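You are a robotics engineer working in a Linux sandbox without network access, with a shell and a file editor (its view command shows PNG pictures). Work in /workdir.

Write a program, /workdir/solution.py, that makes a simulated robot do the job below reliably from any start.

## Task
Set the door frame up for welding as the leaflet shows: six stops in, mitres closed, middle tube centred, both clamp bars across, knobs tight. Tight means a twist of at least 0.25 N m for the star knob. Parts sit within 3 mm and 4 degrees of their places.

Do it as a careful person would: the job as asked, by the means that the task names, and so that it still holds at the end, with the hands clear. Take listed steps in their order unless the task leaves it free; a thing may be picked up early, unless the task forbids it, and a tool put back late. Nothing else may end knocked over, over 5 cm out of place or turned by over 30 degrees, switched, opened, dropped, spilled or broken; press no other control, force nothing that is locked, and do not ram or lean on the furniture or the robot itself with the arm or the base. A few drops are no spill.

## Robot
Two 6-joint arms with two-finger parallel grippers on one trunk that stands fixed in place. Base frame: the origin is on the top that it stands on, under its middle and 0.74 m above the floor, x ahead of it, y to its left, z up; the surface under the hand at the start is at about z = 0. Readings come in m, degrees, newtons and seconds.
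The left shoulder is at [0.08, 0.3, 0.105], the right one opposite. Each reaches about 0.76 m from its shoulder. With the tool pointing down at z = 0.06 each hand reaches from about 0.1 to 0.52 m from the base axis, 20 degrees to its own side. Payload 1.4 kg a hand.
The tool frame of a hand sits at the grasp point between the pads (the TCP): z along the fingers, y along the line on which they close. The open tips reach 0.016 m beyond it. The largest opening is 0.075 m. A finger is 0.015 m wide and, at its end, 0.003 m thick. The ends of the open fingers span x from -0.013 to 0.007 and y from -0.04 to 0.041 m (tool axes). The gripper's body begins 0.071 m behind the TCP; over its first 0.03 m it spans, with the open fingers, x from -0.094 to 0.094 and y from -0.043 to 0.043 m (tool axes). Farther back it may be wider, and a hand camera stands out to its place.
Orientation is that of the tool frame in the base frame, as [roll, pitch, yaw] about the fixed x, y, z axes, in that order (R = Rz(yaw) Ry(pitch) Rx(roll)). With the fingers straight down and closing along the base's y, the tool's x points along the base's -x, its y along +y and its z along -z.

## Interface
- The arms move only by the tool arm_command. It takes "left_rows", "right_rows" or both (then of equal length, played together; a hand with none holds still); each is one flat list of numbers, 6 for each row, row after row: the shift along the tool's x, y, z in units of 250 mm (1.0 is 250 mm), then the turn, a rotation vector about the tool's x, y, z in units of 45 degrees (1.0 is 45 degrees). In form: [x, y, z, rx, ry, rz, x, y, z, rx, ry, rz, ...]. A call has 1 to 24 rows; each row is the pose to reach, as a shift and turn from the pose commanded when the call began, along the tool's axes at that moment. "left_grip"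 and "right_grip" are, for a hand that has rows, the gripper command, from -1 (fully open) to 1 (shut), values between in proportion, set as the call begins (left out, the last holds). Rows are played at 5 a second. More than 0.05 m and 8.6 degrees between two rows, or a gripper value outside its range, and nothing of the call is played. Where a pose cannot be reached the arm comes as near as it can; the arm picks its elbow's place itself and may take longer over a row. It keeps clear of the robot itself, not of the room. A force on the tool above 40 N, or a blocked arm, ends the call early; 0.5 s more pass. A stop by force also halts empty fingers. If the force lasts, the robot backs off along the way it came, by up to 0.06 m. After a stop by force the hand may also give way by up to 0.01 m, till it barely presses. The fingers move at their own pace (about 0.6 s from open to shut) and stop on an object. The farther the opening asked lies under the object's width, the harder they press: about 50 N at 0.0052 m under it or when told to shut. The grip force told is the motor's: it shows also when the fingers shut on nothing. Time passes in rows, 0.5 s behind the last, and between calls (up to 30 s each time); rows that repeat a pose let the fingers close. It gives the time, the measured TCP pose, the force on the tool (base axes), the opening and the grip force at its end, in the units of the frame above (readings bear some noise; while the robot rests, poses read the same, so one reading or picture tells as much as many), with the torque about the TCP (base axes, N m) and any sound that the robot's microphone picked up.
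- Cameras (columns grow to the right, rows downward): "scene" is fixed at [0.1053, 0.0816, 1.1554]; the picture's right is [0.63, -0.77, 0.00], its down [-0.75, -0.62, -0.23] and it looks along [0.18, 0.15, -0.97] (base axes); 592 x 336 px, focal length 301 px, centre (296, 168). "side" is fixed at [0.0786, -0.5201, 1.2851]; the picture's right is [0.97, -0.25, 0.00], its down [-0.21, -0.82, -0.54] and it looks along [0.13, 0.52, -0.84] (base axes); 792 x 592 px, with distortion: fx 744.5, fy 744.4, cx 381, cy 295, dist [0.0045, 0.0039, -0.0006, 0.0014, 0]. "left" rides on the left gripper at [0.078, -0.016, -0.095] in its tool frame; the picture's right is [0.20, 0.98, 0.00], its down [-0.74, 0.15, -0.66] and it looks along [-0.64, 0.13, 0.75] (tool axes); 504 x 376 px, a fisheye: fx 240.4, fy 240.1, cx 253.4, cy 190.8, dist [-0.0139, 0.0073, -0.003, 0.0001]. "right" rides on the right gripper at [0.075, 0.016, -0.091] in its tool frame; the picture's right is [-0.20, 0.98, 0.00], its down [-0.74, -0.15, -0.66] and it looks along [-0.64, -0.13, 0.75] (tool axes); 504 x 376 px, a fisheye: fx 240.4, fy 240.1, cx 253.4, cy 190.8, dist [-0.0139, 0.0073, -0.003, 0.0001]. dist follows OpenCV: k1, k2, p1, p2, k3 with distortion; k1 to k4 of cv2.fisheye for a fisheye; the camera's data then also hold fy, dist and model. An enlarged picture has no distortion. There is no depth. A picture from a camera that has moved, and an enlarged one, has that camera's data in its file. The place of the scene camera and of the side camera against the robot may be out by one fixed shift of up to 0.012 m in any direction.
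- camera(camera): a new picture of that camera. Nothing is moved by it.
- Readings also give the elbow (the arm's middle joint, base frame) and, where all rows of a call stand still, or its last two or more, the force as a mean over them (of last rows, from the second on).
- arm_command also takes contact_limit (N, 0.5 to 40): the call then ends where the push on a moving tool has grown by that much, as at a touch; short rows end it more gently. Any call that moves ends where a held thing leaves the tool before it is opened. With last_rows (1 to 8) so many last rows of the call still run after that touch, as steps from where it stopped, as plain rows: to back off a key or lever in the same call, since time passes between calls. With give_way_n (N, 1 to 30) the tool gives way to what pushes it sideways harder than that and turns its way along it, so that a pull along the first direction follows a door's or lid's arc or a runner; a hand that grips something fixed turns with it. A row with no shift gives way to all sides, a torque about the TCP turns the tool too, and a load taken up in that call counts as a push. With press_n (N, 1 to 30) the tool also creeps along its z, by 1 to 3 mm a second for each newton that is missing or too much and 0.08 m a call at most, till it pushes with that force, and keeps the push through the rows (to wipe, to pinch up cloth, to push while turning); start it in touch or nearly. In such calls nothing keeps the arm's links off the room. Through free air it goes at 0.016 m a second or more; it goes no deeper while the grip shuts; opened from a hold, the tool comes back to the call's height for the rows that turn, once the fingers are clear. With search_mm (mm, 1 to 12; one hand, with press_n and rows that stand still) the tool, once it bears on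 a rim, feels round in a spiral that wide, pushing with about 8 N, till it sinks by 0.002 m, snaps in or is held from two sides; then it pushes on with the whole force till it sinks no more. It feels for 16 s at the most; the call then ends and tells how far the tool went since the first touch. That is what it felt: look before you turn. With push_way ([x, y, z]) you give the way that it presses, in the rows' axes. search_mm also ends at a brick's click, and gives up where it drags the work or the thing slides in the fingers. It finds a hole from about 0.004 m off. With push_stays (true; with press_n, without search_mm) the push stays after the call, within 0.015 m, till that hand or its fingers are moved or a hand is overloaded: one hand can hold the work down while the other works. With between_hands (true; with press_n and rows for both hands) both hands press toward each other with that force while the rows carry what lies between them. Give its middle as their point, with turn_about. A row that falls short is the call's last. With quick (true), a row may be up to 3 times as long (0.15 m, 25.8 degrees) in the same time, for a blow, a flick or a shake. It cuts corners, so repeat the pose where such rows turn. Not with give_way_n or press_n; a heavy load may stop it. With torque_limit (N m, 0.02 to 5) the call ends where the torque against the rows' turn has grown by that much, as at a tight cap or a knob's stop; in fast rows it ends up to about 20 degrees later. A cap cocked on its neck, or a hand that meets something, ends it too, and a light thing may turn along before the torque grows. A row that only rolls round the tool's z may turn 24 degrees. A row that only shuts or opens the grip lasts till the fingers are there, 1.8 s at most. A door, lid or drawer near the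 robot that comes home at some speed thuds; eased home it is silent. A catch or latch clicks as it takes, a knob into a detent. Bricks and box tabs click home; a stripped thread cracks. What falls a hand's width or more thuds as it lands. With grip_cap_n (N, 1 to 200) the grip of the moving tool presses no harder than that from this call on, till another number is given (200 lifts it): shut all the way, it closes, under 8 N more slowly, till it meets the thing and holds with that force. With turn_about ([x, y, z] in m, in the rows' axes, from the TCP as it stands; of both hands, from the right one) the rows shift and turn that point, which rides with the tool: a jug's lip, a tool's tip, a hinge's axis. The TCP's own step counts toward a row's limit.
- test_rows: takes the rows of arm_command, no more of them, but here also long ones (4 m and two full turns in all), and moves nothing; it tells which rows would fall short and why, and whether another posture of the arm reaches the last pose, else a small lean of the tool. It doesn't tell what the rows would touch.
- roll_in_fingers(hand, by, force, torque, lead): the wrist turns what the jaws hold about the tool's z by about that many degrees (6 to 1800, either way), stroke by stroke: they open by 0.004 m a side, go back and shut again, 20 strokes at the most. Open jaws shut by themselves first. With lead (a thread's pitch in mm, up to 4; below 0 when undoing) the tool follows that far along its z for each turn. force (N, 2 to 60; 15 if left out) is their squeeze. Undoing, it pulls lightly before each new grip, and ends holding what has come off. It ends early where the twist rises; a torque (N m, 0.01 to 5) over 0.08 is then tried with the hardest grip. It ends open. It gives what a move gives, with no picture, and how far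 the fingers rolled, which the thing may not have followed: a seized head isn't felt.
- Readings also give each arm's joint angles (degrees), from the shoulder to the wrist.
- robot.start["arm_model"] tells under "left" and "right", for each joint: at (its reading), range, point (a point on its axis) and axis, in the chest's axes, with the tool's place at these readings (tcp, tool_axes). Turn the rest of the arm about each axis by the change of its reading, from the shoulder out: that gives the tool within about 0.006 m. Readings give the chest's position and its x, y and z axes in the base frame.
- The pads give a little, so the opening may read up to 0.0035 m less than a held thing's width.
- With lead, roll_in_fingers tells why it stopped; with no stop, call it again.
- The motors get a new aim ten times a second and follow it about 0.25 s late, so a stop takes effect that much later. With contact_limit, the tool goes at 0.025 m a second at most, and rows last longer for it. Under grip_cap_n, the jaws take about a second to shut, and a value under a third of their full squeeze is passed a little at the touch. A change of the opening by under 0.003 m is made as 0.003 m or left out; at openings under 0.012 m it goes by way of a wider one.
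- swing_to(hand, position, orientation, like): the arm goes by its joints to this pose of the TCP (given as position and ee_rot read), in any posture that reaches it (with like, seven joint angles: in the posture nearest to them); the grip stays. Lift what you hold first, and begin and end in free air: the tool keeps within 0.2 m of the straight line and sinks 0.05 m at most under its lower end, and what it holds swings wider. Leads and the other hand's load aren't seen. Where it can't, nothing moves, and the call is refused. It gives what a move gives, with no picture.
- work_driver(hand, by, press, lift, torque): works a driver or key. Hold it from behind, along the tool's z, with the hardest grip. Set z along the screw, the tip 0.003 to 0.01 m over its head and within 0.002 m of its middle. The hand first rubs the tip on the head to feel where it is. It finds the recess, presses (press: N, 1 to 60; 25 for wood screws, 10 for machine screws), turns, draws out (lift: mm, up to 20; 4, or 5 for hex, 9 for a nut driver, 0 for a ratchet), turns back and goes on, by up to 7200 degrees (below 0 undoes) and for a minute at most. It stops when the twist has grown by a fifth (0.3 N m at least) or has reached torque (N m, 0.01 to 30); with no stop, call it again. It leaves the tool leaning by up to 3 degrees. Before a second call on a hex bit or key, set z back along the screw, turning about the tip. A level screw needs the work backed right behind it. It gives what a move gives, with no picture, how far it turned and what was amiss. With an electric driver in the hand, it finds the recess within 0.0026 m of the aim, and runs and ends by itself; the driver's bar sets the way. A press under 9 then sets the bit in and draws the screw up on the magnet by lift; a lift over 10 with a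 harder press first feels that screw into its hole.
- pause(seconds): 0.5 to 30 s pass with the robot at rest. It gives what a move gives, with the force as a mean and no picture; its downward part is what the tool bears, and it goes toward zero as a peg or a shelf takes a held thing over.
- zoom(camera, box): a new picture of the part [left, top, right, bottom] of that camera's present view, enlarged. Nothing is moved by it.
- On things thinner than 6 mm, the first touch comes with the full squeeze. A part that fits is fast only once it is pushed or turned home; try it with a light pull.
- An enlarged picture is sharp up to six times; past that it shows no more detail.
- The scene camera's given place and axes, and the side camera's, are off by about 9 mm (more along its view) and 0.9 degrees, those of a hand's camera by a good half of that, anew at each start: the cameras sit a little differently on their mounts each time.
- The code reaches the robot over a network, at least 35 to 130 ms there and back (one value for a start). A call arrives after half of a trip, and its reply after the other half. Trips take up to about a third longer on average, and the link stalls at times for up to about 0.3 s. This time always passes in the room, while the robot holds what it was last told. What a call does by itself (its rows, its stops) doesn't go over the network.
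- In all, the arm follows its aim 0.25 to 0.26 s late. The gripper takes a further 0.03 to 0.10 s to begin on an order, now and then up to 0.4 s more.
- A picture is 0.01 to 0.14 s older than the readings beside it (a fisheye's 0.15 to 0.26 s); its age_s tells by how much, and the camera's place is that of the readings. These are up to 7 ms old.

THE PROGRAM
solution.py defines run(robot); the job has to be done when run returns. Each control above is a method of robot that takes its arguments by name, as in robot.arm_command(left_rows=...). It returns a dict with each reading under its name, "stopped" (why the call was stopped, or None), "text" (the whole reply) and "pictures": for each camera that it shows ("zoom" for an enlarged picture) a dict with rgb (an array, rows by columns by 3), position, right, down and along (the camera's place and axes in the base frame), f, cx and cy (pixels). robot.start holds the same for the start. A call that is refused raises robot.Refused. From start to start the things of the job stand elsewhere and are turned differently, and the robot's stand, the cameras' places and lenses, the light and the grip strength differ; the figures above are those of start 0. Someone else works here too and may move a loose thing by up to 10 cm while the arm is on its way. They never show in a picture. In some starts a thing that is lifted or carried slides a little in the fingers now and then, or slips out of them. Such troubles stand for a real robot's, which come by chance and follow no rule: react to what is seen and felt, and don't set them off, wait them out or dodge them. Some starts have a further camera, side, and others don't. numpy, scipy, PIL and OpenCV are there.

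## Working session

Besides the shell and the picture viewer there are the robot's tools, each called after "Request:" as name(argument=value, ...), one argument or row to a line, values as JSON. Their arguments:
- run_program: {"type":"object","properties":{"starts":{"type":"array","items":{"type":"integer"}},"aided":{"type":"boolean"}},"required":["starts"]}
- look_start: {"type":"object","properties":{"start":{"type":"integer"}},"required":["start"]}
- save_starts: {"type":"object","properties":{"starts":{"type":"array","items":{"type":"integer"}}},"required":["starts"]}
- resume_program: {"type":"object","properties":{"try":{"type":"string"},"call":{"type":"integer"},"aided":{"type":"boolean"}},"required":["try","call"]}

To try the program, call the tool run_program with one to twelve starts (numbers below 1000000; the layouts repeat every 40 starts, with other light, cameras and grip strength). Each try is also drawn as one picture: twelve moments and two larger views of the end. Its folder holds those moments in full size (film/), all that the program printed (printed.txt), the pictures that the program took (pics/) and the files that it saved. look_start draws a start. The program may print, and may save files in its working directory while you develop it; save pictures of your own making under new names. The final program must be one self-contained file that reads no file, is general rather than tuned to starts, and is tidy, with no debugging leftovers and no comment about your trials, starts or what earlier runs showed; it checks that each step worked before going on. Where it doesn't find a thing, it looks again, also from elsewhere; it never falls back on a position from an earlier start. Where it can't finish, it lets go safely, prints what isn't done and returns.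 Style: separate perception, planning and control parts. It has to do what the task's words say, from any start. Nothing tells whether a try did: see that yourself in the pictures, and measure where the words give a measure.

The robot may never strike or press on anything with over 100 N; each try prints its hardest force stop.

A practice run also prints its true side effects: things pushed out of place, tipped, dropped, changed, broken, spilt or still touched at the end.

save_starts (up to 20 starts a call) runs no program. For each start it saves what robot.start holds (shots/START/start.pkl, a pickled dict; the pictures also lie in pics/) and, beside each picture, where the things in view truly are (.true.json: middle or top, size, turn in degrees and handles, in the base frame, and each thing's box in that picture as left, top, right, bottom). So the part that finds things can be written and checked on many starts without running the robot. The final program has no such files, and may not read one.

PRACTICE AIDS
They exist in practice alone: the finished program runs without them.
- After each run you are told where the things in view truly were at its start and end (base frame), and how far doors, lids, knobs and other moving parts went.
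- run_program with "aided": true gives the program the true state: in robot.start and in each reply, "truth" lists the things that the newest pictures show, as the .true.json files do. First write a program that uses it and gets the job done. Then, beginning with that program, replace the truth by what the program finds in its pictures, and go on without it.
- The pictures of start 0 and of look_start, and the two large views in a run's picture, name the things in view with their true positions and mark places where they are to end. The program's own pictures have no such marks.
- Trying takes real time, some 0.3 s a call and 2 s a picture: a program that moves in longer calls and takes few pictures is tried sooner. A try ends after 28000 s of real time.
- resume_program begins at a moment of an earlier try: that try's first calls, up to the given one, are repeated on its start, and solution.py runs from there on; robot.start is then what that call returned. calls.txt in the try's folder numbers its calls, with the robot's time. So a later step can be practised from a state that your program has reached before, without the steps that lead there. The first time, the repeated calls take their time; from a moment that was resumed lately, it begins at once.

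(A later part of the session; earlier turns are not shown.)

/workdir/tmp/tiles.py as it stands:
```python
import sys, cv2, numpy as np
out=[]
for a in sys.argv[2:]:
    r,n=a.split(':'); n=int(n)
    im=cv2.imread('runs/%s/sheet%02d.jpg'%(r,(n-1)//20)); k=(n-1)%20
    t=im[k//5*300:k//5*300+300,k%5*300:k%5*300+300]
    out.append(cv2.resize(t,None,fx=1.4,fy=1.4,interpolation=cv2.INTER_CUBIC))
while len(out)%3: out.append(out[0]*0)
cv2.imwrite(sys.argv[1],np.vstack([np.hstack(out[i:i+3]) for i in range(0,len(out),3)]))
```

View /workdir/runs/047_start120/film.png

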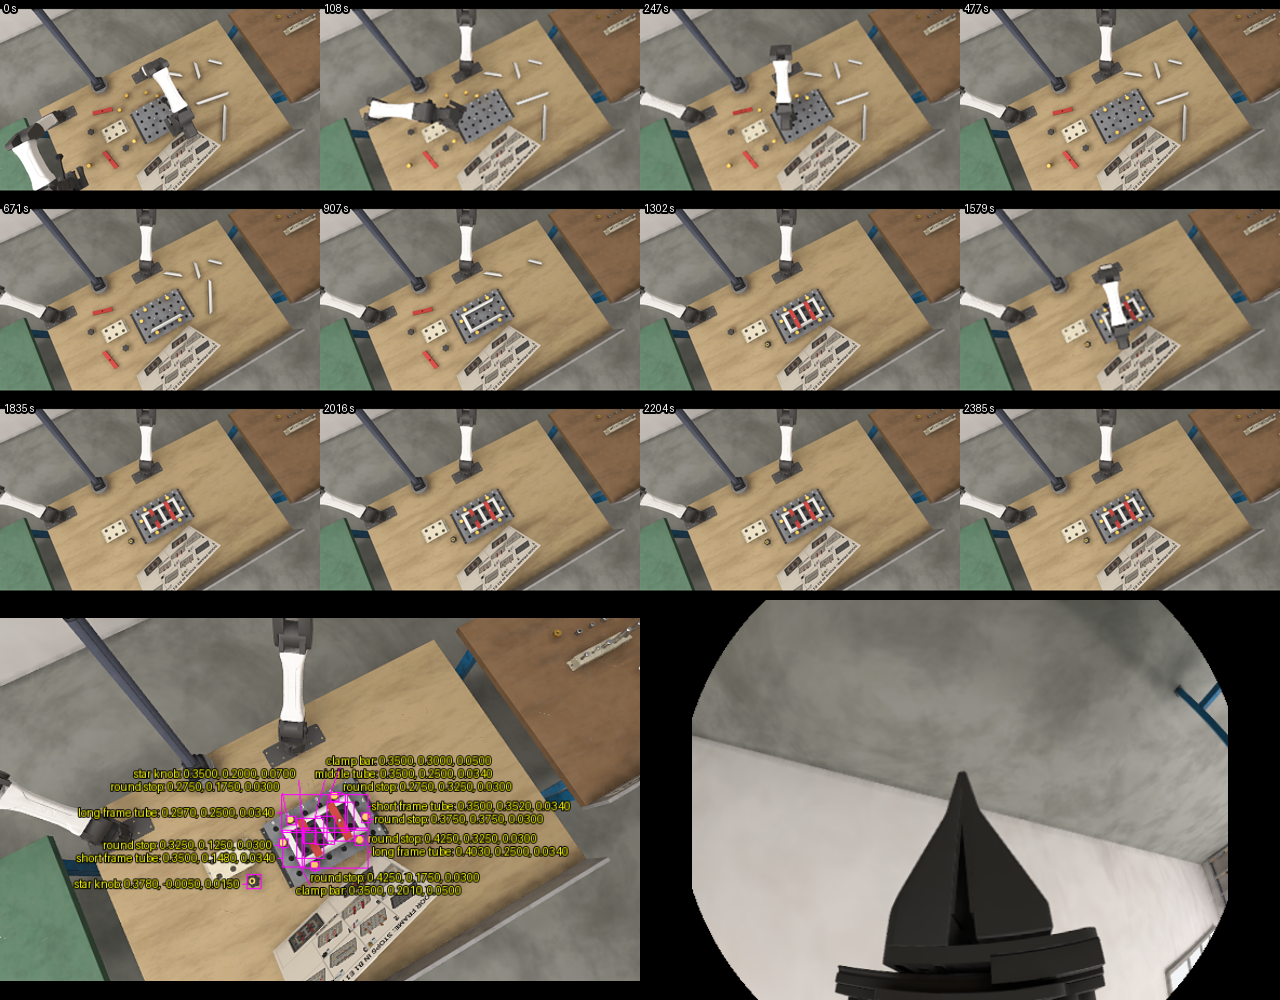

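```bash
cd /workdir && sed -n 565,820p runs/047_start120/log.txt | grep -v "move_to\|settle\|share 0.[012]\|set_opening\|stroke" | cut -c1-200; cat src/10_things.py
```

```text
 1278 1108   fit#199 star knob share 0.58 moved [ 0.3 -0.3  3.1  0.   0.   0.3]
 1289 1113   STOPPED stopped in row 14 (left hand): the held thing left the tool; the commanded pose is now the measured one
 1289 1114   anchor -> left [-0.03  0.04 -0.07  0.04 -0.    0.07] None
 1289 1114  PRINT Looking again: stopped in row 14 (left hand): the held thing left the tool; the commanded pose is now the measured one.
 1302 1119   anchor -> left [ 0.03 -0.01  0.11 -0.1  -0.07  0.13] None
 1302 1137   seats s69/100 s73/100 s79/100 s64/100 s75/100 s85/100 l61/100 l86/100 s85/100 s75/100 m60/100 c86/100 c92/100 s14/0 s16/0
 1302 1137  survey -> n=15 new: stark[411,-14,14] seated: lon(52.9 0.1 0.1|0.3) lon(-53.1 0.9 0.0|0.9) sho(0.2 102.1 0.1|0.5) sho(-0.5 -101.1 0.2|1.0) mid(-0.5 0.1 1.0|0.8) cla(-0.2 -48.8 0.1|1.3) cla
 1302 1137  move left star knob None at [411. -14.  14.] lean 10 gap 16 q [42. 48. 57. 67. 97. 20.] ==> left star knob the right stud at [358. 194.  71.] lean 10 gap 16 q [ 19.  10. 102.  60.  96.  18
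 1329 1142   fit#201 star knob share 0.42 moved [  0.6  -3.9 -13.2   0.    0.    2.6]
 1329 1142   fit#203 star knob share 0.41 moved [ -1.2  -3.1 -10.9   0.    0.   21.5]
 1329 1142   fit#229 star knob share 0.60 moved [  0.9  -4.2   1.7   0.    0.  -20.8]
 1329 1142   fit#230 star knob share 0.59 moved [ 0.2 -4.   2.4 -0.   0.  18. ]
 1329 1142   fit#231 star knob share 0.60 moved [ 0.7 -4.2  1.9  0.  -0.  -1.2]
 1329 1142  PRINT Looking again: a star knob lies otherwise than it seemed.
 1347 1147   anchor -> left [ 0.03  0.09 -0.06  0.06 -0.09  0.03] None
 1347 1161   seats s67/100 s73/100 s81/100 s64/100 s75/100 s85/100 l61/100 l87/100 s85/100 s74/100 m63/100 c86/100 c92/100
 1347 1161  survey -> n=15 new: stark[410,-16,14] seated: lon(52.9 0.1 0.1|0.2) lon(-53.1 0.9 0.0|0.9) sho(0.2 102.1 0.1|0.5) sho(-0.5 -101.1 0.2|0.9) mid(-0.6 0.1 1.0|0.9) cla(-0.2 -48.8 0.1|1.3) cla
 1347 1161  move left star knob None at [ 241. -174.   14.] lean 10 gap 16 q [ 62.  51.  55.  73.  84. 105.] ==> left star knob the right stud at [358. 194.  71.] lean 10 gap 16 q [ 8. 16. 97. 72. 84.
 1364 1166   fit#232 star knob share 0.55 moved [ 0.9 -1.1  5.9  0.   0.   0.9]
 1380 1176   fit#233 star knob share 0.49 moved [-1.2 -1.9 -0.  -1.1  0.5 -0.3]
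 1380 1176   fit#234 star knob share 0.48 moved [-1.3 -1.9  0.1 -1.2  0.5 -0.3]
 1380 1177   fit#235 plate share 0.71 moved [-1.4 -1.5 -1.  -0.3  0.2 -0.1]
 1380 1177   sink 
 1387 1182      fit#236 plate share 0.77 moved [ 0.4  0.8  0.1  0.2 -0.  -0. ]
 1392 1187      fit#237 plate share 0.79 moved [ 0.  -0.4  0.3 -0.1  0.  -0. ]
 1398 1193      fit#238 plate share 0.79 moved [ 0.2  0.2 -0.2 -0.  -0.   0.1]
 1398 1193    guide -> 
 1400 1194   sink -> True
 1400 1194   screw_on [ 8.01 15.54 96.88 72.68 85.6  67.04] [ 1.4  0.6  5.4  0.  -0.3  0.1]
 1723 1306    STOPPED stopped in row 11 (left hand): the torque grew by the amount asked; the commanded pose is now the measured one
 1724 1307    anchor -> left [ 0.05  0.01 -0.01  0.    0.01 -0.05] None
 1738 1313   anchor -> left [ 0.02  0.15 -0.12  0.07 -0.07  0.12] None
 1738 1327   seats s69/100 s72/100 s77/100 s64/100 s75/100 s85/100 l61/100 l87/100 s85/100 s75/100 m64/100 c86/100 c93/100 s70/100
 1738 1327  survey -> n=15 new: stark[409,-16,14] seated: lon(52.9 0.1 0.1|0.2) lon(-53.1 0.9 0.0|1.0) sho(0.2 102.1 0.1|0.5) sho(-0.5 -101.1 0.2|0.9) mid(-0.3 0.2 1.0|0.8) cla(-0.3 -48.9 -0.0|1.1) cl
 1738 1327  planned, search refused/ok [0, 0] cpu 9
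 1738 1327  rake left star knob [405. -55.  19.] [395. -17.  19.]
 1764 1333   fit#239 star knob share 0.61 moved [ 0.9 -0.9  1.6 -0.   0.   0.4]
 1790 1346   anchor -> left [ 0.04 -0.05  0.18 -0.13  0.09 -0.06] None
 1790 1364   seats s68/100 s71/100 s79/100 s64/100 s75/100 s86/100 l62/100 l87/100 s84/100 s74/100 m64/100 c86/100 c91/100 s9/0 s70/100
 1790 1364  survey -> n=15 new: stark[405,12,14] seated: lon(52.9 0.1 0.1|0.2) lon(-53.1 0.9 0.0|1.0) sho(0.2 102.1 0.1|0.5) sho(-0.5 -101.1 0.2|0.9) mid(-0.4 0.2 1.0|0.8) cla(-0.3 -48.9 -0.0|1.1) cla
 1790 1364  move left star knob None at [405.  12.  14.] lean 10 gap 16 q [ 42.  42.  68.  64.  87. -41.] ==> left star knob the left stud at [358. 294.  71.] lean 10 gap 16 q [ -1.   6. 106.  64. 102
 1817 1369   fit#241 star knob share 0.49 moved [ -0.9  -5.4 -15.5   0.    0.    0.3]
 1817 1369   fit#242 star knob share 0.47 moved [ -0.9  -5.5 -15.6   0.    0.  -21.6]
 1817 1369   fit#243 star knob share 0.49 moved [ -1.   -5.3 -15.3   0.    0.   18.2]
 1817 1369   fit#244 star knob share 0.51 moved [ -0.9  -5.6 -15.7   0.    0.   -1.7]
 1817 1369   fit#269 star knob share 0.47 moved [ -0.5  -7.1  -2.1   0.    0.  -16.6]
 1817 1369   fit#270 star knob share 0.62 moved [-1.1 -4.9  0.4  0.  -0.  18. ]
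 1817 1369   fit#271 star knob share 0.61 moved [-1.1 -4.9  0.4  0.   0.  -1.9]
 1817 1369  PRINT Looking again: a star knob lies otherwise than it seemed.
 1835 1374   anchor -> left [ 0.05  0.1  -0.04  0.04  0.11  0.05] None
 1835 1388   seats s69/100 s70/100 s79/100 s61/100 s76/100 s85/100 l63/100 l87/100 s84/100 s74/100 m62/100 c86/100 c93/100 s71/100
 1835 1388  survey -> n=15 new: stark[403,10,14] seated: lon(52.9 0.2 0.1|0.3) lon(-53.1 0.9 0.0|1.0) sho(0.2 102.1 0.1|0.5) sho(-0.5 -101.1 0.2|0.9) mid(-0.4 0.1 1.0|0.8) cla(-0.3 -48.9 -0.0|1.1) cla
 1835 1388  planned, search refused/ok [0, 0] cpu 8
 1835 1388  rake left star knob [377. -15.  20.] [405.  13.  20.]
 1859 1394   fit#272 star knob share 0.59 moved [ 0.9 -1.6  0.8  0.  -0.   0.3]
 1879 1403   anchor -> left [ 0.02 -0.14  0.44 -0.2   0.1   0.02] None
 1879 1421   seats s69/100 s71/100 s79/100 s62/100 s75/100 s85/100 l65/100 l87/100 s85/100 s74/100 m63/100 c86/100 c93/100 s9/0 s71/100
 1879 1421  survey -> n=15 new: stark[423,30,14] seated: lon(52.9 0.1 0.1|0.2) lon(-53.1 0.9 0.0|1.0) sho(0.2 102.1 0.1|0.5) sho(-0.5 -101.1 0.2|1.0) mid(-0.5 0.1 1.0|0.9) cla(-0.3 -48.9 -0.0|1.1) cla
 1879 1421  move left star knob None at [423.  30.  14.] lean 10 gap 16 q [37. 43. 66. 63. 95. 13.] ==> left star knob the left stud at [358. 294.  71.] lean 10 gap 16 q [ -1.   6. 106.  64. 102.  58.
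 1905 1426   fit#274 star knob share 0.46 moved [  1.5  -3.4 -15.8   0.    0.    0.8]
 1905 1426   fit#302 star knob share 0.62 moved [  0.8  -3.2   0.3   0.    0.  -22.9]
 1905 1426   fit#303 star knob share 0.62 moved [ 0.3 -3.   0.9  0.   0.  16. ]
 1905 1426   fit#304 star knob share 0.64 moved [ 0.3 -3.   0.9  0.   0.  -4. ]
 1905 1426  PRINT Looking again: a star knob lies otherwise than it seemed.
 1923 1431   anchor -> left [-0.02 -0.05  0.15 -0.1  -0.1  -0.02] None
 1923 1445   seats s68/100 s72/100 s81/100 s64/100 s75/100 s86/100 l63/100 l87/100 s85/100 s74/100 m69/100 c86/100 c93/100 s71/100
 1923 1445  survey -> n=15 new: stark[422,28,14] seated: lon(52.9 0.2 0.1|0.3) lon(-53.1 0.9 0.0|1.0) sho(0.2 102.1 0.1|0.5) sho(-0.5 -101.1 0.2|1.0) mid(-0.3 0.2 1.0|0.8) cla(-0.3 -48.9 -0.0|1.1) cla
 1923 1445  planned, search refused/ok [0, 0] cpu 7
 1923 1445  rake left star knob [458.  42.  19.] [418.  42.  19.]
 1946 1451   fit#305 star knob share 0.63 moved [ 0.  -1.9  0.4  0.   0.   1.7]
# ======================================================================================
# Models of the things
# ======================================================================================

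def block(x_from, x_to, y_from, y_to, z_from, z_to):
    outline = oblong(x_from, x_to, y_from, y_to)
    return loft((outline, z_from), (outline, z_to))


def lathe(*profile, at=(0, 0), count=32):
    """A round loft from radii, each with its height."""
    return loft(*((ring(radius, count) + at, z) for radius, z in profile))


def bore(*profile, at=(0, 0)):
    return lathe(*profile, at=at, count=16)[:, ::-1]


def tube(length, mitre, rounding=2, wall=1):
    """A square tube with rounded corners along x; its long side faces +y."""
    def ends(section):
        half = length / 2 - mitre * (10 - section[:, 0]) / 20
        return np.array([np.c_[-half, section], np.c_[half, section]]) * MM

    square, arcs = oblong(-1, 1, -1, 1), np.roll(ring(rounding, 8), 4, 0)
    outside = [(10 - rounding) * corner + arcs[(2 * i + j) % 8] for i, corner in enumerate(square) for j in range(3)]
    return Shape(ends(np.array(outside)), holes=[ends((10 - wall) * square[::-1])])


def star_knob():
    star = ring(1, 48) * (17.8 + 2.2 * np.cos(np.arange(48) * np.pi / 4))[:, None]
    return Shape(lathe((9, -14.5), (9, 1.5)), loft((star, 1.5), (star, 13.2), (0.93 * star, 14.5)))


# The plate's frame lies in the middle of its top: x from row 1 to row 4, y from column F to A.
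PLATE_TOP = 0.024
HOLE_NAMES = [column + row for column in 'ABCDEF' for row in '1234']
HOLES = at_height(lattice(2.5 - np.arange(6), np.arange(4) - 1.5)[:, ::-1] * 0.05, 0)
STUDS, STUD_TOP = np.array([[0, 0.05, 0], [0, -0.05, 0]]), 0.0445
PLATE = Shape(block(-105, 105, -155, 155, -17, 0), block(-100, 100, -169, 169, -24, -17),
              holes=[bore((8.1, -17), (8.1, -1), (9.1, 0), at=hole[:2] / MM) for hole in HOLES])
STUD = Shape(lathe((3.8, 0), (3.8, 43.5), (3, STUD_TOP / MM), count=16))
RACK_TOP = 0.023
RACK_HOLES = at_height(lattice([-0.024, 0.024], [-0.045, 0, 0.045]), 0)
RACK = Shape(block(-42, 42, -64, 64, -19, 0), block(-42, 42, -76, 76, -23, -19),
             holes=[bore((8.5, -15), (8.5, 0), at=hole[:2] / MM) for hole in RACK_HOLES])
# The leaflet's frame lies in the middle of its board's lower edge, x pointing under the board.
LEAFLET = Shape(loft((oblong(0, 140, -210, 210), 0), (oblong(132, 140, -210, 210), 265)),
                loft((oblong(100, 193, -150, 150), 0), (oblong(100, 140, -150, 150), 230)))
WALL = Shape(block(0, 20, -1000, 1000, 0, 125))

STOP_SHAPE = Shape(lathe((6.5, -20.5), (8, -19), (8, -5.5)), lathe((12, -5.5), (12, 18), (9.5, 20.5)))
BAR_SHAPE = Shape(block(-60, 60, -12, 12, -6, 6), holes=[bore((5.75, -6), (4.75, -5), (4.75, 5), (5.75, 6))])
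TOOL_DOWN = turn(Y, 180)


def spins(count):
    return turn(Z, np.arange(count) * 360 / count)


def resting(shape, tilt):
    """The pose of a shape that rests on the level 0 with a given tilt."""
    return raised(tilt, -Body(shape, tilt).bottom)


class Kind:
    """What is known of one kind of loose part, given in millimetres. Its frame lies in its middle, z up as it is used.

    patch   length and width of its coloured patch seen from above
    rests   the ways it can lie, each with the turns to try when it is looked for; the usual way first
    twins   how many turns about its z leave its look the same
    sides   the turns about its z at which the jaws can take it, each with its width there
    leans   the angles by which the tool may lean about the line on which the jaws close
    alongs  where along its x it may be gripped
    height  where on its z it has its core, the middle of its coloured body, by which it is gripped
    backs   how far the pads may stay short of that point
    stages  its way into its seat: shifts along its y, each with a height
    slack   how closely it has to keep to that way below the first stage
    leeway  how far its ends may lie from their places
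    press   how far past it, along its y, a finger aims in order to push it against its stops once it is let go
    stroke  by how many degrees the tool has to be able to turn it in its seat
    """
    PAD = 8 * MM                            # from the TCP on to the middle of the pads' ends
    EYE = np.array([0.078, 0, -0.095])      # about where a hand's camera sits; its view ends just beyond it in x

    def __init__(self, name, shape, colour, *, patch, rests, twins, sides, leans, backs, stages, slack, leeway,
                 alongs=(0,), height=0, press=0, stroke=0):
        self.name, self.shape, self.colour, self.patch = name, shape, colour, np.array(patch) * MM
        self.rests = [(resting(shape, tilt), np.array(turns)) for tilt, turns in rests]
        self.long = patch[0] > patch[1]
        self.rolls = self.long and len(rests) > 1       # it can lie on a wrong one of its long faces
        self.twins, self.core, self.press, self.stroke = spins(twins), height * MM * Z, press * MM, stroke
        self.stages, self.slack, self.leeway = np.insert(stages, 0, 0, 1) * MM, slack * MM, leeway * MM
        self.grasps, self.widths, self.costs = self._grasps(sides, leans, alongs, height, backs)

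    def _grasps(self, sides, leans, alongs, height, backs):
        """Poses of the tool in its frame, with the jaws' width and the cost of each."""
        ways = [(0, yaw, width, back) for yaw, width in sides for back in backs]
        if self.rolls:
            thickness = np.ptp(self.shape.corners[:, 2]) / MM
            ways += [(roll, yaw, thickness, 8) for yaw, _ in sides for roll in (-90, 90)]
        way, lean, along = lattice(range(len(ways)), leans, alongs).T
        roll, yaw, width, back = np.array(ways, float)[way.astype(int)].T
        grasps = (pose((np.outer(along, X) + height * Z) * MM) @ turn(X, roll) @ turn(Z, yaw) @ TOOL_DOWN
                  @ turn(Y, lean) @ pose(-np.outer(self.PAD + back * MM, Z)))
        seen = apply(inverse(grasps), self.shape.corners) - self.EYE
        out_of_view = np.clip(heading(seen[..., ::-2]).max(1) - 5, 0, 15)
        costs = (along / 35) ** 2 + (out_of_view / 12) ** 2 + 0.1 * (back - min(backs) + abs(width - sides[0][1]))
        return grasps, width * MM, costs


KNOB_STROKE, KNOB_PROBE = 120, 6    # degrees of one stroke, and of the further turn that feels whether it is tight
KNOB_OPENING = 0.054                # the jaws turn back round the star at this opening
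UPRIGHT, ALL_ROUND = np.eye(4), range(0, 360, 30)
BOTH_WAYS, LEANS = ((0, 20), (180, 20)), (-30, -20, -10, 0, 10, 20, 30, 38, 45)
MITRED_RESTS = ((UPRIGHT, (0, 180)), (turn(X, -90), (0,)), (turn(X, 90), (0,)))
STOP = Kind(
    'stop', STOP_SHAPE, 'brass', patch=(24, 24), twins=24,
    rests=((UPRIGHT, (0,)), (turn(Y, 90), ALL_ROUND), (turn(Y, 180), (0,))),
    sides=((0, 24),), leans=range(-180, 180, 5), height=6.5, backs=(0, 3),
    stages=((0, 17), (0, -4)), slack=4, leeway=2)
LONG_TUBE = Kind(
    'long tube', tube(224, 20), 'steel', patch=(204, 20), twins=1, rests=MITRED_RESTS,
    sides=BOTH_WAYS, leans=LEANS, alongs=(-50, -38, -25, 0, 25, 38, 50), backs=(1, 5),
    stages=((-2, 29), (-1.5, 9), (-0.5, 1.5)), slack=0.5, leeway=1.2, press=11)
SHORT_TUBE = Kind(
    'short tube', tube(124, 20), 'steel', patch=(104, 20), twins=1, rests=MITRED_RESTS,
    sides=BOTH_WAYS, leans=LEANS, alongs=range(-36, 37, 12), backs=(1, 5),
    stages=((0.9, 29), (1.2, 22), (1.2, 15), (1.2, 8), (0, 1.5)), slack=0.6, leeway=1.5)
MIDDLE_TUBE = Kind(
    'middle tube', tube(84, 0), 'steel', patch=(84, 20), twins=2, rests=((UPRIGHT, (0,)),),
    sides=((0, 20),), leans=LEANS, alongs=range(-30, 31, 10), backs=(1, 5),
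    stages=((0, 23), (0, 15), (0, 1.5)), slack=0.9, leeway=1.7)
BAR = Kind(
    'clamp bar', BAR_SHAPE, 'red', patch=(120, 24), twins=2, rests=((UPRIGHT, (0,)), (turn(X, 90), (0,))),
    sides=((0, 24),), leans=LEANS, alongs=range(-45, 46, 15), backs=(4.5, 7.5),
    stages=((0, 27), (0, 15), (0, 1)), slack=3, leeway=2.2)
KNOB = Kind(
    'star knob', star_knob(), 'dark', patch=(34, 34), twins=6,
    rests=((UPRIGHT, (0, 20, 40)), *((turn(Y, tilt) @ turn(Z, 30), ALL_ROUND) for tilt in (61, 90)),
           (turn(Y, 180), (0, 20, 40))),
    sides=((0, 36), (30, 40)), leans=range(-180, 180, 10), height=8, backs=(0, 3),
    stages=((0, 15), (0, 4)), slack=4, leeway=3, stroke=KNOB_STROKE + KNOB_PROBE)


def seat(x, y, z, yaw=0):
    return pose(np.array([x, y, z]) * MM) @ turn(Z, yaw)


# The leaflet's steps in their order: each kind with its seats in the plate's frame.
STEPS = (
    (STOP, {name: pose(HOLES[HOLE_NAMES.index(name)] + 5.5 * MM * Z) for name in ('B1', 'E1', 'F2', 'A3', 'B4', 'E4')}),
    (LONG_TUBE, {'row 4': seat(52.9, 0, 10, -90), 'row 1': seat(-52.9, 0, 10, 90)}),
    (SHORT_TUBE, {'column A': seat(0, 101.7, 10), 'column F': seat(0, -101.7, 10, 180)}),
    (MIDDLE_TUBE, {'the middle': seat(0, 0, 10)}),
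    (BAR, {'the left stud': seat(0, 50, 26), 'the right stud': seat(0, -50, 26)}),
    (KNOB, {'the left stud': seat(0, 50, 46.5), 'the right stud': seat(0, -50, 46.5)}),
)
KINDS = [kind for kind, _ in STEPS]
```

```bash
cd /workdir && python3 tmp/tiles.py tmp/t.png 047_start120:404 047_start120:405 047_start120:406 047_start120:434 047_start120:436 047_start120:437 047_start120:438 047_start120:468; cat tmp/ts.py; ls runs/047_start120/pics | tail -30
```

```text
exec(open('/workdir/dev/rl.py').read())
np.set_printoptions(linewidth=200,suppress=True,precision=1)
for a in sys.argv[1:]:
    run,call=a.split(':');call=int(call)
    w,ms,st=load_ck(run,call);v,M=overview_before(run,call,st['scene'])
    k=max(c for c,n in M.items() if n.endswith('scene') and c<=call)
    views=[View(pic(run,M[c]),st['scene']) for c in range(k+10,call+1) if c in M]
    first=[True]
    def enlarge(P):
        ok=[u for u in views if u.shows(u.pixels(P)).any()]
        return [View(u.picture|dict(rgb=u.rgb),st['scene']) for u in ok] or [v]
    t0=time.process_time()
    update_parts(v,w,trunks(ms),enlarge)
    print(a,'cpu %.1f'%(time.process_time()-t0),len(w.parts),[(p.kind.name,p.seat,p.askew,(p.position*1e3).round().tolist(),round(heading(p.pose[:3,0])),round(angle_between(p.pose[:3,2],Z))) for p in w.parts if w.is_over_plate(p) and (not p.seat or p.askew)],'covered',[p.kind.name[0] for p in w.parts if w.is_covered(p)])
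    act=plan_next(w,ms)
    print('    ',act if not isinstance(act,list) else [(h.hand,h.site.kind.name,h.site.seat,(h.at[:3,3]*1e3).round()) for h in act],what_is_left(w))
977_zoom.json
977_zoom.png
979_zoom.json
979_zoom.png
981_zoom.json
981_zoom.png
983_zoom.json
983_zoom.png
989_scene.json
989_scene.png
990_zoom.json
990_zoom.png
991_zoom.json
991_zoom.png
992_zoom.json
992_zoom.png
993_zoom.json
993_zoom.png
994_zoom.json
994_zoom.png
995_zoom.json
995_zoom.png
996_zoom.json
996_zoom.png
997_zoom.json
997_zoom.png
998_zoom.json
998_zoom.png
999_zoom.json
999_zoom.png
```

View /workdir/tmp/t.png

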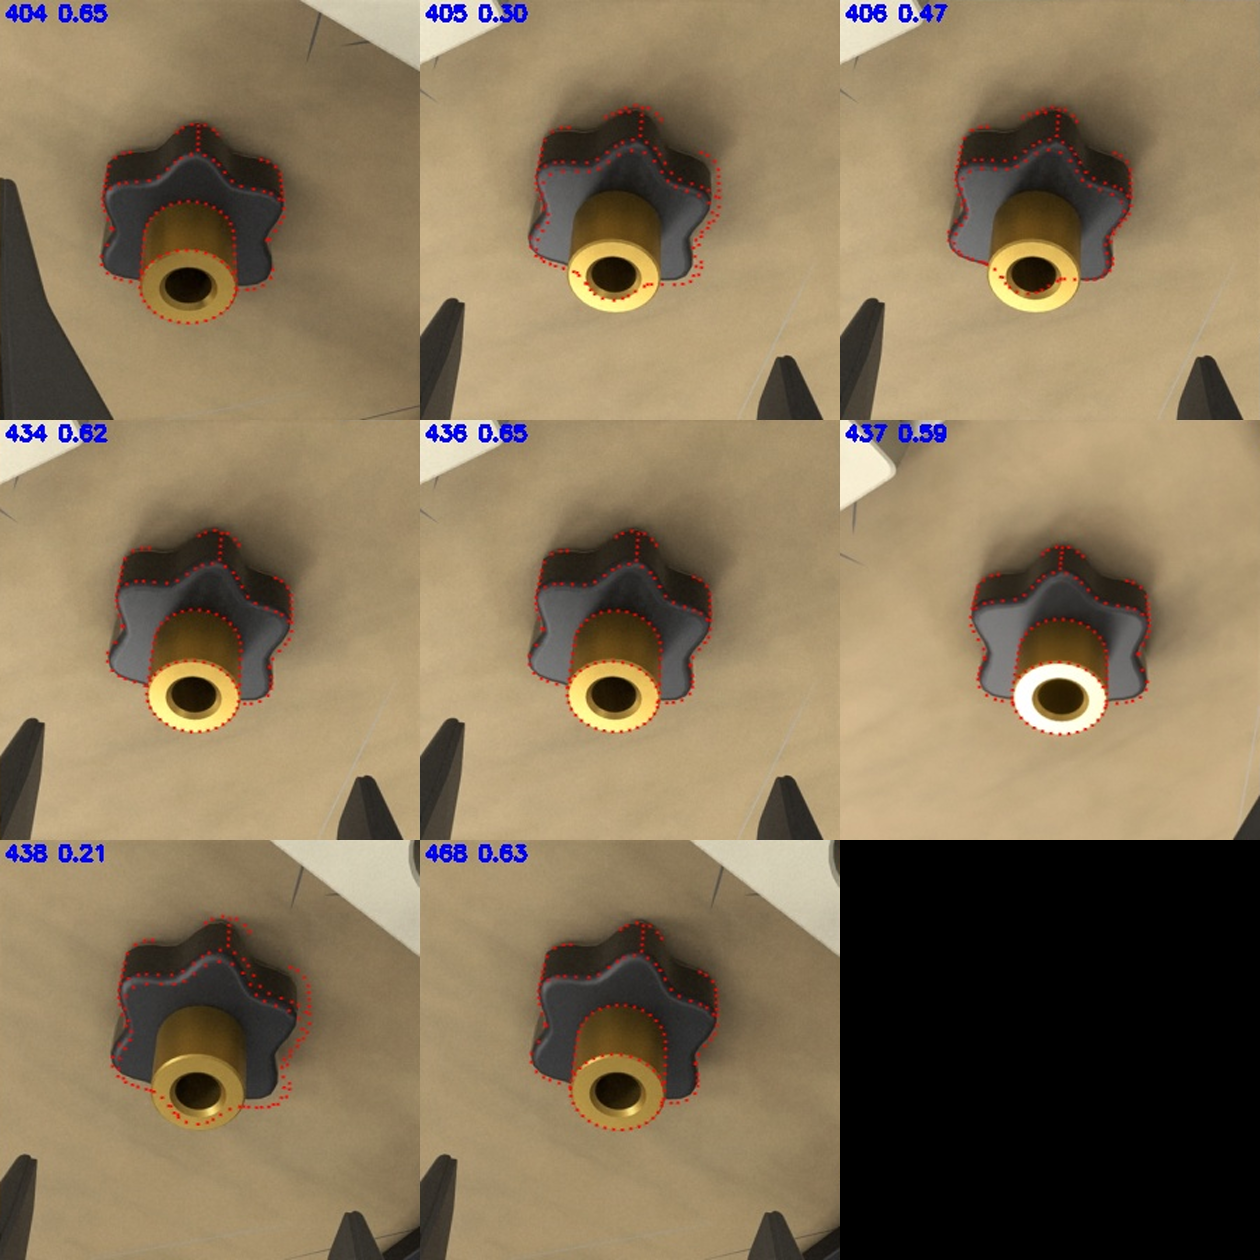

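```bash
cd /workdir && cat src/40_plan.py
```

```text
# ======================================================================================
# Planning
# ======================================================================================

HOVER = 0.045           # a hand looks from this far over its work, and comes and goes straight up and down
LINK_RADIUS = 0.045
ROBOT_BERTH = 0.04      # an arm may refuse to come nearer than this to the robot's own body
WIGGLE = np.array([0.3, 0, 0, 0.3, 0.3, 0])     # degrees that the joints swing to and fro as they settle
BRINK_ROOM = 4 * MM     # room that is planned under a part to be set on an edge, for the lower finger
RELAY_COST = 4          # of putting a part down on the way, against a cost of 1 for an awkward grasp


class NoWay(Trouble):
    """An arm cannot get to a posture."""


class Surroundings:
    """What one arm has to keep clear of while the other is parked."""

    def __init__(self, world, models, hand, without=None):
        self.model, self.robot = models[hand], [POLE, *trunks(models, hand)]
        self.bodies = [*world.bodies(without), *trunks(models, hand)]

    def room_for(self, points, limit=0.02):
        return np.minimum(clearance(points, self.bodies, limit), points[..., 2])

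    def room_for_links(self, q):
        return clearance(self.model.links(q), self.bodies, 0.02 + LINK_RADIUS).min(-1) - LINK_RADIUS

    def room_from_robot(self, q, points):
        """How far the links and points that ride with the tool stay from the robot's own body."""
        links = clearance(self.model.links(q), self.robot, ROBOT_BERTH + LINK_RADIUS).min(-1) - LINK_RADIUS
        return np.minimum(clearance(apply(self.model.tool(q), points), self.robot, ROBOT_BERTH).min(-1), links)

    def permits_work(self, q, points):
        """Whether the robot lets the arm come down to the first of some postures and go through them all."""
        if self.room_from_robot(q, points).min() > 0.99 * ROBOT_BERTH:
            return True
        tucked = np.r_[min(q[0, 0], 30), TUCKED[1:]]
        high = self.model.solve(raised(self.model.tool(q[0]), HOVER))
        return self.model.permits([tucked, high if joint_room(high) > 0 else q[0], *q, q[-1] + WIGGLE, q[-1] - WIGGLE])


def hand_margin(points):
    """The room that points of the hand need: little at the fingertips, more farther up."""
    return np.interp(points[:, 2], [-0.07, 0.005], [4 * MM, 1.2 * MM])


def straight(model, start, end, step):
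    """Joint angles that take the tool from one pose to another in steps of a given length."""
    move = as_step(inverse(start) @ end)
    count = int(max(norm(move[:3]), 0.1 * norm(move[3:])) / step) + 1
    path = model.solve(np.array([start @ small_move(move * (i + 1) / count) for i in range(count)]))
    if not np.isfinite(path).all():
        raise Trouble('a place is out of reach')
    return path


# ---- ways through the air

def path_room(around, path, points):
    """The room that the arm and points riding with its tool have along a path: from all things, and from the robot."""
    samples = [path[:1]]
    for start, end in zip(path, path[1:]):
        count = int(abs((end - start) * [1, 1, 1, 0.6, 0.6, 0.4]).max() / 2) + 1
        samples.append(np.linspace(start, end, count + 1)[1:])
    q = np.concatenate(samples)
    room = np.minimum(around.room_for(apply(around.model.tool(q), points)).min(1), around.room_for_links(q))
    return room, around.room_from_robot(q, points)


def ways_between(model, start, goal):
    """Paths between two postures: first low ones, then with the arm raised and drawn in, then roundabout ones."""
    def way_out(q, lift, tuck):
        lifted = model.solve(raised(model.tool(q), lift))
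        lifted = lifted if joint_room(lifted) > 0 else q
        return [q, lifted, lifted + tuck * (TUCKED - lifted) * [0, 1, 1, 1, 1, 0]]

    for lift, tuck in ((0, 0), (0.025, 0), (0.05, 0), (0, 0.3), (0.05, 0.3), (0, 0.6), (0.05, 0.6), (0, 1), (0.08, 1)):
        yield np.array(way_out(start, lift, tuck) + way_out(goal, lift, tuck)[::-1])
    rng = np.random.default_rng(0)
    for _ in range(150):
        first, last = way_out(start, 0.03, 0)[:2], way_out(goal, 0.03, 0)[1::-1]
        via = first[1] + rng.uniform(size=6) * (last[0] - first[1]) + rng.normal(size=6) * [15, 12, 15, 12, 15, 20]
        if joint_room(via) > 2:
            yield np.array([*first, via, *last])


def plan_path(around, start, goal, points):
    """The first way between two postures that keeps well clear, or else the roomiest."""
    best, found = 2 * MM, None
    for path in ways_between(around.model, start, goal):
        room, berth = path_room(around, path, points)
        room = np.minimum(room, berth / 2)
        clear = room.min() >= min(0.018, room[0] - MM, room[-1] - MM) and (room[4:-4] > 0.01).all()
        if (clear or room[2:].min() > best) and (berth.min() > 0.99 * ROBOT_BERTH or around.model.permits(path[1:])):
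            best, found = room[2:].min(), path[1:]
            if clear:
                break
    if found is None:
        raise NoWay('no free way for the arm')
    return found


def calibration_postures(around, plate, room, seed, count=10):
    """Postures with some room, as unlike each other as can be, from which the hand's camera sees the plate."""
    model = around.model
    q = np.random.default_rng(seed).uniform([-40, 0, 40, 35, 62, -100], [70, 55, 110, 84, 118, 100], (6000, 6))
    tools = model.tool(q)
    cameras = tools @ model.mount @ turn(X, 15)
    aims = plate.position - cameras[:, :3, 3]
    good = ((abs(tools[:, 2, 3] - 0.16) < 0.04) & (abs(tools[:, 0, 3] - 0.33) < 0.13)
            & (angle_between(tools[:, :3, 2], -Z) < 35) & (angle_between(aims, cameras[:, :3, 2]) < 24))
    good[good] = around.room_for(apply(tools[good], hand_shape(model.hand, 75).corners), room).min(1) >= room
    q = q[good & (norm(aims) <= max(0.27, np.sort(norm(aims[good]))[:26].max()))]
    chosen = [0]
    for _ in range(count - 1):
        chosen.append(norm((q[:, None] - q[chosen]) / [1, 1, 1, 1, 0.7, 2]).min(1).argmax())
    return sorted(q[chosen], key=lambda posture: posture[5])


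# ---- grasps, and ways of a part to its seat

def failure_cost(failures, hand, tools):
    """What tool poses cost for being like those that came to nothing."""
    def likeness(failed):
        steps = as_step((inverse(failed) @ tools).reshape(-1, 4, 4)).reshape(*tools.shape[:-2], 6)
        return np.maximum(1 - norm(steps / np.repeat([0.04, 0.7], 3)), 0)

    return 2 * sum(likeness(failed) for name, failed in failures if name == hand)


class Hold:
    """How one hand holds a part that lies at a pose: the tool in the part's frame, and how far to open."""

    def __init__(self, site, key, gap):
        side, twin, grasp = self.key = key
        self.site, self.hand, self.at = site, list(HANDS)[side], site.poses[twin]
        self.grasp, self.width = site.kind.grasps[grasp], site.kind.widths[grasp]
        self.opening = self.width + gap

    @property
    def tool(self):
        return self.at @ self.grasp


class Site:
    """A pose of a part with the cost of each hand, twin and grasp there.

    Costs are first rough, and are made exact only for the holds that a plan wants.
    """
    GAPS = ((16 * MM, 0), (11 * MM, 0.3), (7 * MM, 0.9))     # the jaws' spare opening and its cost

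    def __init__(self, world, models, kind, at, part=None, seat=None):
        self.models, self.kind, self.part, self.seat, self.failures = models, kind, part, seat, world.failures
        self.poses, self.holds = at @ kind.twins, {}
        self.around = {hand: Surroundings(world, models, hand, part) for hand in HANDS}
        self.costs = np.array([self._rough_costs(hand) for hand in HANDS]) + norm(at[:3, 3] - world.plate.position) / 2

    def _tools(self, spin):
        return self.poses[:, None] @ turn(Z, -spin) @ self.kind.grasps

    def _rough_costs(self, hand):
        """Costs by lean, reach and the room of the hand's corners."""
        stroke, tools = self.kind.stroke if self.seat else 0, self._tools(0)
        lean = angle_between(tools[..., :3, 2], -Z)
        corners = hand_shape(hand, round(self.kind.widths.min() / MM) + 7).corners
        good = lean < (21 if stroke else 62)
        good[good] = (tools[good][:, 2, :3] @ corners.T + tools[good][:, 2, 3:] > hand_margin(corners)).all(1)
        room = np.full(lean.shape, 90.0)
        for height, spin in [(0, 0), (HOVER, 0)] + [(0, spin) for spin in range(stroke, 0, -32)]:
            q = self.models[hand].solve(raised(self._tools(spin)[good], height))
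            room[good] = np.minimum(room[good], joint_room(q, 6 if height else 14))
            good &= room > 2.5
        if good.any() and (self.part or self.seat):
            good[good] = (self.around[hand].room_for(apply(tools[good], corners), 5 * MM) > hand_margin(corners)).all(1)
        costs = (lean / (25 if self.seat else 35)) ** 2 + np.maximum(1 - room / 12, 0) ** 2
        return np.where(good, costs + failure_cost(self.failures, hand, tools), np.inf)

    def best_hold(self, side, grasp, tolerance=0):
        """The cheapest hold with a hand and grasp, or None if a closer look adds over a tolerance to its cost."""
        key = side, self.costs[side, :, grasp].argmin(), grasp
        if key not in self.holds:
            self.holds[key], extra = self._look_closer(key)
            self.costs[key] += extra
            if extra > tolerance:
                return None
        return self.holds[key]

    def least_cost(self):
        """The cost of its best hold, if one of the few that seem best will do."""
        for _ in range(8):
            side, _, grasp = np.unravel_index(self.costs.argmin(), self.costs.shape)
            if self.costs.min() == np.inf or self.best_hold(side, grasp):
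                return self.costs.min()
        return min((self.costs[key] for key in self.holds), default=np.inf)

    def _look_closer(self, key):
        """The hold with the widest opening that has room all the way down, and what it costs on top."""
        for gap, cost in self.GAPS:
            hold = Hold(self, key, gap)
            tools, around = raised(hold.tool, np.array([HOVER, 0.025, 0.012, 0])), self.around[hold.hand]
            q, skin = around.model.solve(tools), hand_shape(hold.hand, round(hold.opening / MM)).skin
            if around.room_for_links(q).min() < 0:
                break
            spare = (around.room_for(apply(tools, skin), 8 * MM) - hand_margin(skin)).min()
            if spare > 0 and Body(self.kind.shape, hold.at).distance(apply(hold.tool, skin), 3 * MM).min() > 2 * MM:
                if not around.permits_work(q, skin[::3]):
                    break
                closeness = max(0.99 - around.room_from_robot(q, skin[::3]).min() / ROBOT_BERTH, 0)
                return hold, cost + max(0.6 - spare / (4 * MM), 0) + 3 * closeness
        return None, np.inf


def free_poses(world, models, kind, part, rests):
    """Poses on bare table where a part may be put down: the roomiest in each patch of the table."""
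    spots = at_height(lattice(np.arange(0.12, 0.52, 0.02), np.arange(-0.7, 0.71, 0.02)), 0)
    spots = spots[[world.room_on_table(spot) > kind.shape.reach + 0.05 for spot in spots]]
    spots = spots[norm(spots - POLE.position) > 0.17]
    bodies = [*world.bodies(part), *(model.trunk() for model in models.values())]
    line = np.linspace(-X, X, 9) * (kind.patch[0] - kind.patch[1]) / 2 + 4 * MM * Z
    patches = np.unique((spots[:, :2] / [0.13, 0.17]).round(), axis=0, return_inverse=True)[1].ravel()
    found = []
    for rest in rests:
        upright = rest[2, 2] > 0.9
        for yaw in np.arange(0, 360 / len(kind.twins) if upright else 360, 30):
            places = pose(spots) @ turn(Z, yaw)
            room = clearance(apply(places, line), bodies, 0.07).min(1) - kind.patch[1] / 2
            for patch in np.unique(patches[room > 0.025]):
                found.append(places[np.argmax(room * (patches == patch))] @ rest)
    return found


def cheapest_move(kind, starts, goals, relays):
    """The first move of the cheapest way from a start to a goal, with up to three stops on the table.

    Returns the holds for picking up and for putting down, or None.
    """
    ends, sites = [*goals, *relays], [*goals, *relays, *starts]
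    costs = np.array([site.costs.min(1) for site in sites]) + kind.costs / 2
    for attempt in range(1500):
        onward = np.r_[np.zeros(len(goals)), np.full(len(relays), np.inf)]
        for _ in range(4):
            putting = costs[:len(ends)] + onward[:, None, None]
            total = (costs + putting.min(0)).reshape(len(sites), -1)
            onward[len(goals):] = total[len(goals):len(ends)].min(1) + RELAY_COST
        here = len(ends) + total[len(ends):].min(1).argmin()
        if total[here].min() == np.inf:
            return None
        holds = []
        while here >= len(goals) and len(holds) < 8:
            side, grasp = divmod(total[here].argmin(), len(kind.grasps))
            there = putting[:, side, grasp].argmin()
            for index in (here, there):
                holds.append(sites[index].best_hold(side, grasp, attempt / 150))
                costs[index] = sites[index].costs.min(1) + kind.costs / 2
            here = there
        if all(holds):
            return holds[:2], total[len(ends):].min()
    return None


def plan_move(world, models, parts, seats):
    """The next move that brings one of some parts of a kind to, or nearer to, one of the seats."""
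    kind = parts[0].kind
    starts = [Site(world, models, kind, part.pose, part=part) for part in parts]
    own = parts[0] if len(parts) == 1 else None
    goals = [Site(world, models, kind, world.plate.pose @ at, own, name) for name, at in seats.items()]
    found = cheapest_move(kind, starts, goals, [])
    if found is None or found[1] > RELAY_COST + 1:
        rests = [rest for rest, _ in kind.rests[:1 + (found is None)]]
        relays = [Site(world, models, kind, at) for at in free_poses(world, models, kind, own, rests)]
        found = cheapest_move(kind, starts, goals, relays) or found
    return found and found[0]


def plan_clearing(world, models, part, hold=None, rests=None):
    """A move that takes a part to bare table; with a hold, in that hold."""
    kind, start = part.kind, hold.site if hold else Site(world, models, part.kind, part.pose, part=part)
    if hold:
        start.costs[:], start.costs[hold.key] = np.inf, 0
    rests = rests or [rest for rest, _ in kind.rests]
    goals = [Site(world, models, kind, at) for at in free_poses(world, models, kind, None, rests)]
    found = goals and cheapest_move(kind, [start], goals, [])
    return found and found[0]


def plan_rolling(world, models, part):
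    """A move that sets a rolled part on an edge, from which it tips onto a right face, or else to a handier place."""
    rolled = 90 * np.sign(part.pose[2, 1])
    brinks = [raised(resting(part.shape, turn(X, rolled + tilt)), BRINK_ROOM) for tilt in (-58, 58)]
    return plan_clearing(world, models, part, rests=brinks) or plan_clearing(world, models, part)


def plan_retreat(world, models, hold):
    """Where a part goes that cannot go where it was meant to: back, or to bare table if it was perched."""
    move = Part(hold.site.kind, hold.at).perched and plan_clearing(world, models, hold.site.part, hold)
    return move[1] if move else hold


def between_neighbours(world, part, seat):
    """A tube's seat, shifted along the tube to where it has most room from the other tubes."""
    shifts = np.linspace(-MM, MM, 21) * (part.kind.colour == 'steel')
    tubes = [other for other in world.parts if other.seat and other.kind.colour == 'steel' and other is not part]
    seats = seat @ pose(np.outer(shifts, X))
    room = clearance(apply(seats @ pose(part.kind.stages[-2]), part.shape.skin), tubes, 4 * MM).min(1)
    return seats[np.argmax(room - 0.1 * abs(shifts))]


# ---- raking parts that no hand can grasp where they lie

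Rake = collections.namedtuple('Rake', 'hand part start end')


def rake_tools(part, face):
    """Poses of shut fingers behind a part, their tips just over the ground; the best for pushing come first."""
    lean, aside, roll = lattice((10, 20, 28, 35, 42, 49, 55), (0, -30, 30, -60, 60, -90, 90), range(-180, 180, 30)).T
    order = np.argsort(lean / 40 + abs(aside) / 45 + 2 * abs(abs(roll) - 90) / 90)
    tilts = (turn(Z, aside) @ turn(Y, lean) @ turn(Z, roll - aside) @ TOOL_DOWN)[order]
    frame = pose(at_height(part.position[:2], part.bottom)) @ turn(Z, face)
    rear, _, height = (apply(inverse(frame), part.corners) * [-1, 1, 1]).max(0)
    x, y, z = np.moveaxis(apply(tilts, finger_shape(0).skin), -1, 0)
    up = 3 * MM - z.min(1)
    front, tip = (np.where(z + up[:, None] < top, x, -1).max(1) for top in (height + 3 * MM, 6 * MM))
    touching = (z + up[:, None] < height + 3 * MM) & (x > front[:, None] - 3 * MM)
    shifts = np.c_[-rear - 7 * MM - front, -(y * touching).sum(1) / touching.sum(1), up]
    return (frame @ pose(shifts) @ tilts)[front - tip < 1.5 * height]


def rake_outcomes(world, models, part):
    """The free ways to push a part, each with the cost of grasping it afterwards or its distance from the arms."""
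    kind, others = part.kind, world.bodies(part)
    feet = np.array([arm_foot(hand) for hand in HANDS])
    if kind.long:
        ways = lattice(heading(part.pose[:3, 0]) + np.arange(0, 360, 90), (-25, 0, 25))
    else:
        ways = lattice(range(0, 360, 15), [0])
    for (face, aside), length in itertools.product(ways, (0.03, 0.06, 0.09)):
        way = turn(Z, face + aside)[:3, 0]
        sweep = pose(np.linspace(0 * way, length * way, 9) + 2 * MM * Z) @ part.pose
        room = clearance(apply(sweep, part.shape.skin), [*others, *trunks(models)]).min(1)
        if room.min() >= min(1.5 * MM, room[0]) and world.room_on_table(sweep[-1, :3, 3]) > kind.shape.reach:
            cost = Site(world, models, kind, pose(length * way) @ part.pose, part=part).least_cost()
            cost = min(cost, 8 + 20 * abs(norm(feet - sweep[-1, :3, 3]) - 0.3).min())
            endwise = abs(part.pose[:3, 0] @ way) > 0.8 and kind.long
            yield cost + abs(aside) / 50 + 2 * endwise + 1 - room[-1] / 0.02, part, face, (length + 0.01) * way


def plan_rake(world, models, parts):
    """The rake with the best outcome for one of some parts."""
    outcomes = [outcome for part in parts for outcome in rake_outcomes(world, models, part)]
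    for _, part, face, shift in sorted(outcomes, key=lambda outcome: outcome[0]):
        starts = rake_tools(part, face)
        tools = pose(np.r_[[HOVER * Z], np.linspace(0 * shift, shift, 5), [shift + HOVER * Z]]) @ starts[:, None]
        candidates = []
        for hand in HANDS:
            around, shape = Surroundings(world, models, hand, part), hand_shape(hand, 0)
            q = around.model.solve(tools)
            good = (joint_room(q, 8).min(1) > 3) & (failure_cost(world.failures, hand, starts) < 3)
            for points in (shape.corners, shape.skin[::3]):
                if good.any():
                    good[good] = (around.room_for(apply(tools[good], points), 5 * MM) > hand_margin(points)).all((1, 2))
            candidates += [(index, hand, around, q[index]) for index in np.flatnonzero(good)]
        for index, hand, around, q in sorted(candidates, key=lambda candidate: candidate[:2])[:40]:
            if around.room_for_links(q).min() > 0 and around.permits_work(q, hand_shape(hand, 0).skin[::3]):
                return Rake(hand, part, starts[index], tools[index, -2])
    return None


# ---- the next thing to do

def wants_work(world, part):
    """Whether a seated part needs a hand again; once it is built over, only if it is nearly out of bounds."""
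    if part.kind is KNOB:
        return part.seat not in world.tight
    settings, later = world.settings[part.kind, part.seat], KINDS[KINDS.index(part.kind) + 1]
    leeway = part.kind.leeway + 0.4 * MM * max(settings - 2, 0) if world.open_seats(later) else np.inf
    astray = part in world.in_the_way or world.misfit(part) > min(leeway, 2.4 * MM)
    return astray and not world.tight and settings < 10


def choices(world, models):
    """What could be done next, the most urgent first: moves, rakes, or a kind of which a part has to be found."""
    due = world.due
    for part in filter(world.is_over_plate, world.loose()):
        if part.kind is due:
            yield plan_move(world, models, [part], world.open_seats(due))
        yield plan_clearing(world, models, part)
    for kind, seats in STEPS:
        needed_now = kind is due and not world.loose(due)
        if len(world.of_kind(kind)) < len(seats) and (needed_now or kind not in world.sought):
            yield kind
    for kind, seats in STEPS:
        for part in world.of_kind(kind):
            if part.seat and wants_work(world, part):
                yield plan_move(world, models, [part], {part.seat: seats[part.seat]})
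        if kind is due:
            yield plan_move(world, models, world.loose(due), world.open_seats(due))
            yield from (plan_rolling(world, models, part) for part in world.loose(due) if part.rolled)
            yield plan_rake(world, models, world.loose(due))
            for part in world.loose():
                if part.kind is not due and clearance(part.corners, world.loose(due), 0.08).min() < 0.08:
                    yield plan_clearing(world, models, part)
            return


def plan_next(world, models):
    """The most urgent thing that can be done, or None."""
    return next(filter(None, choices(world, models)), None)
```

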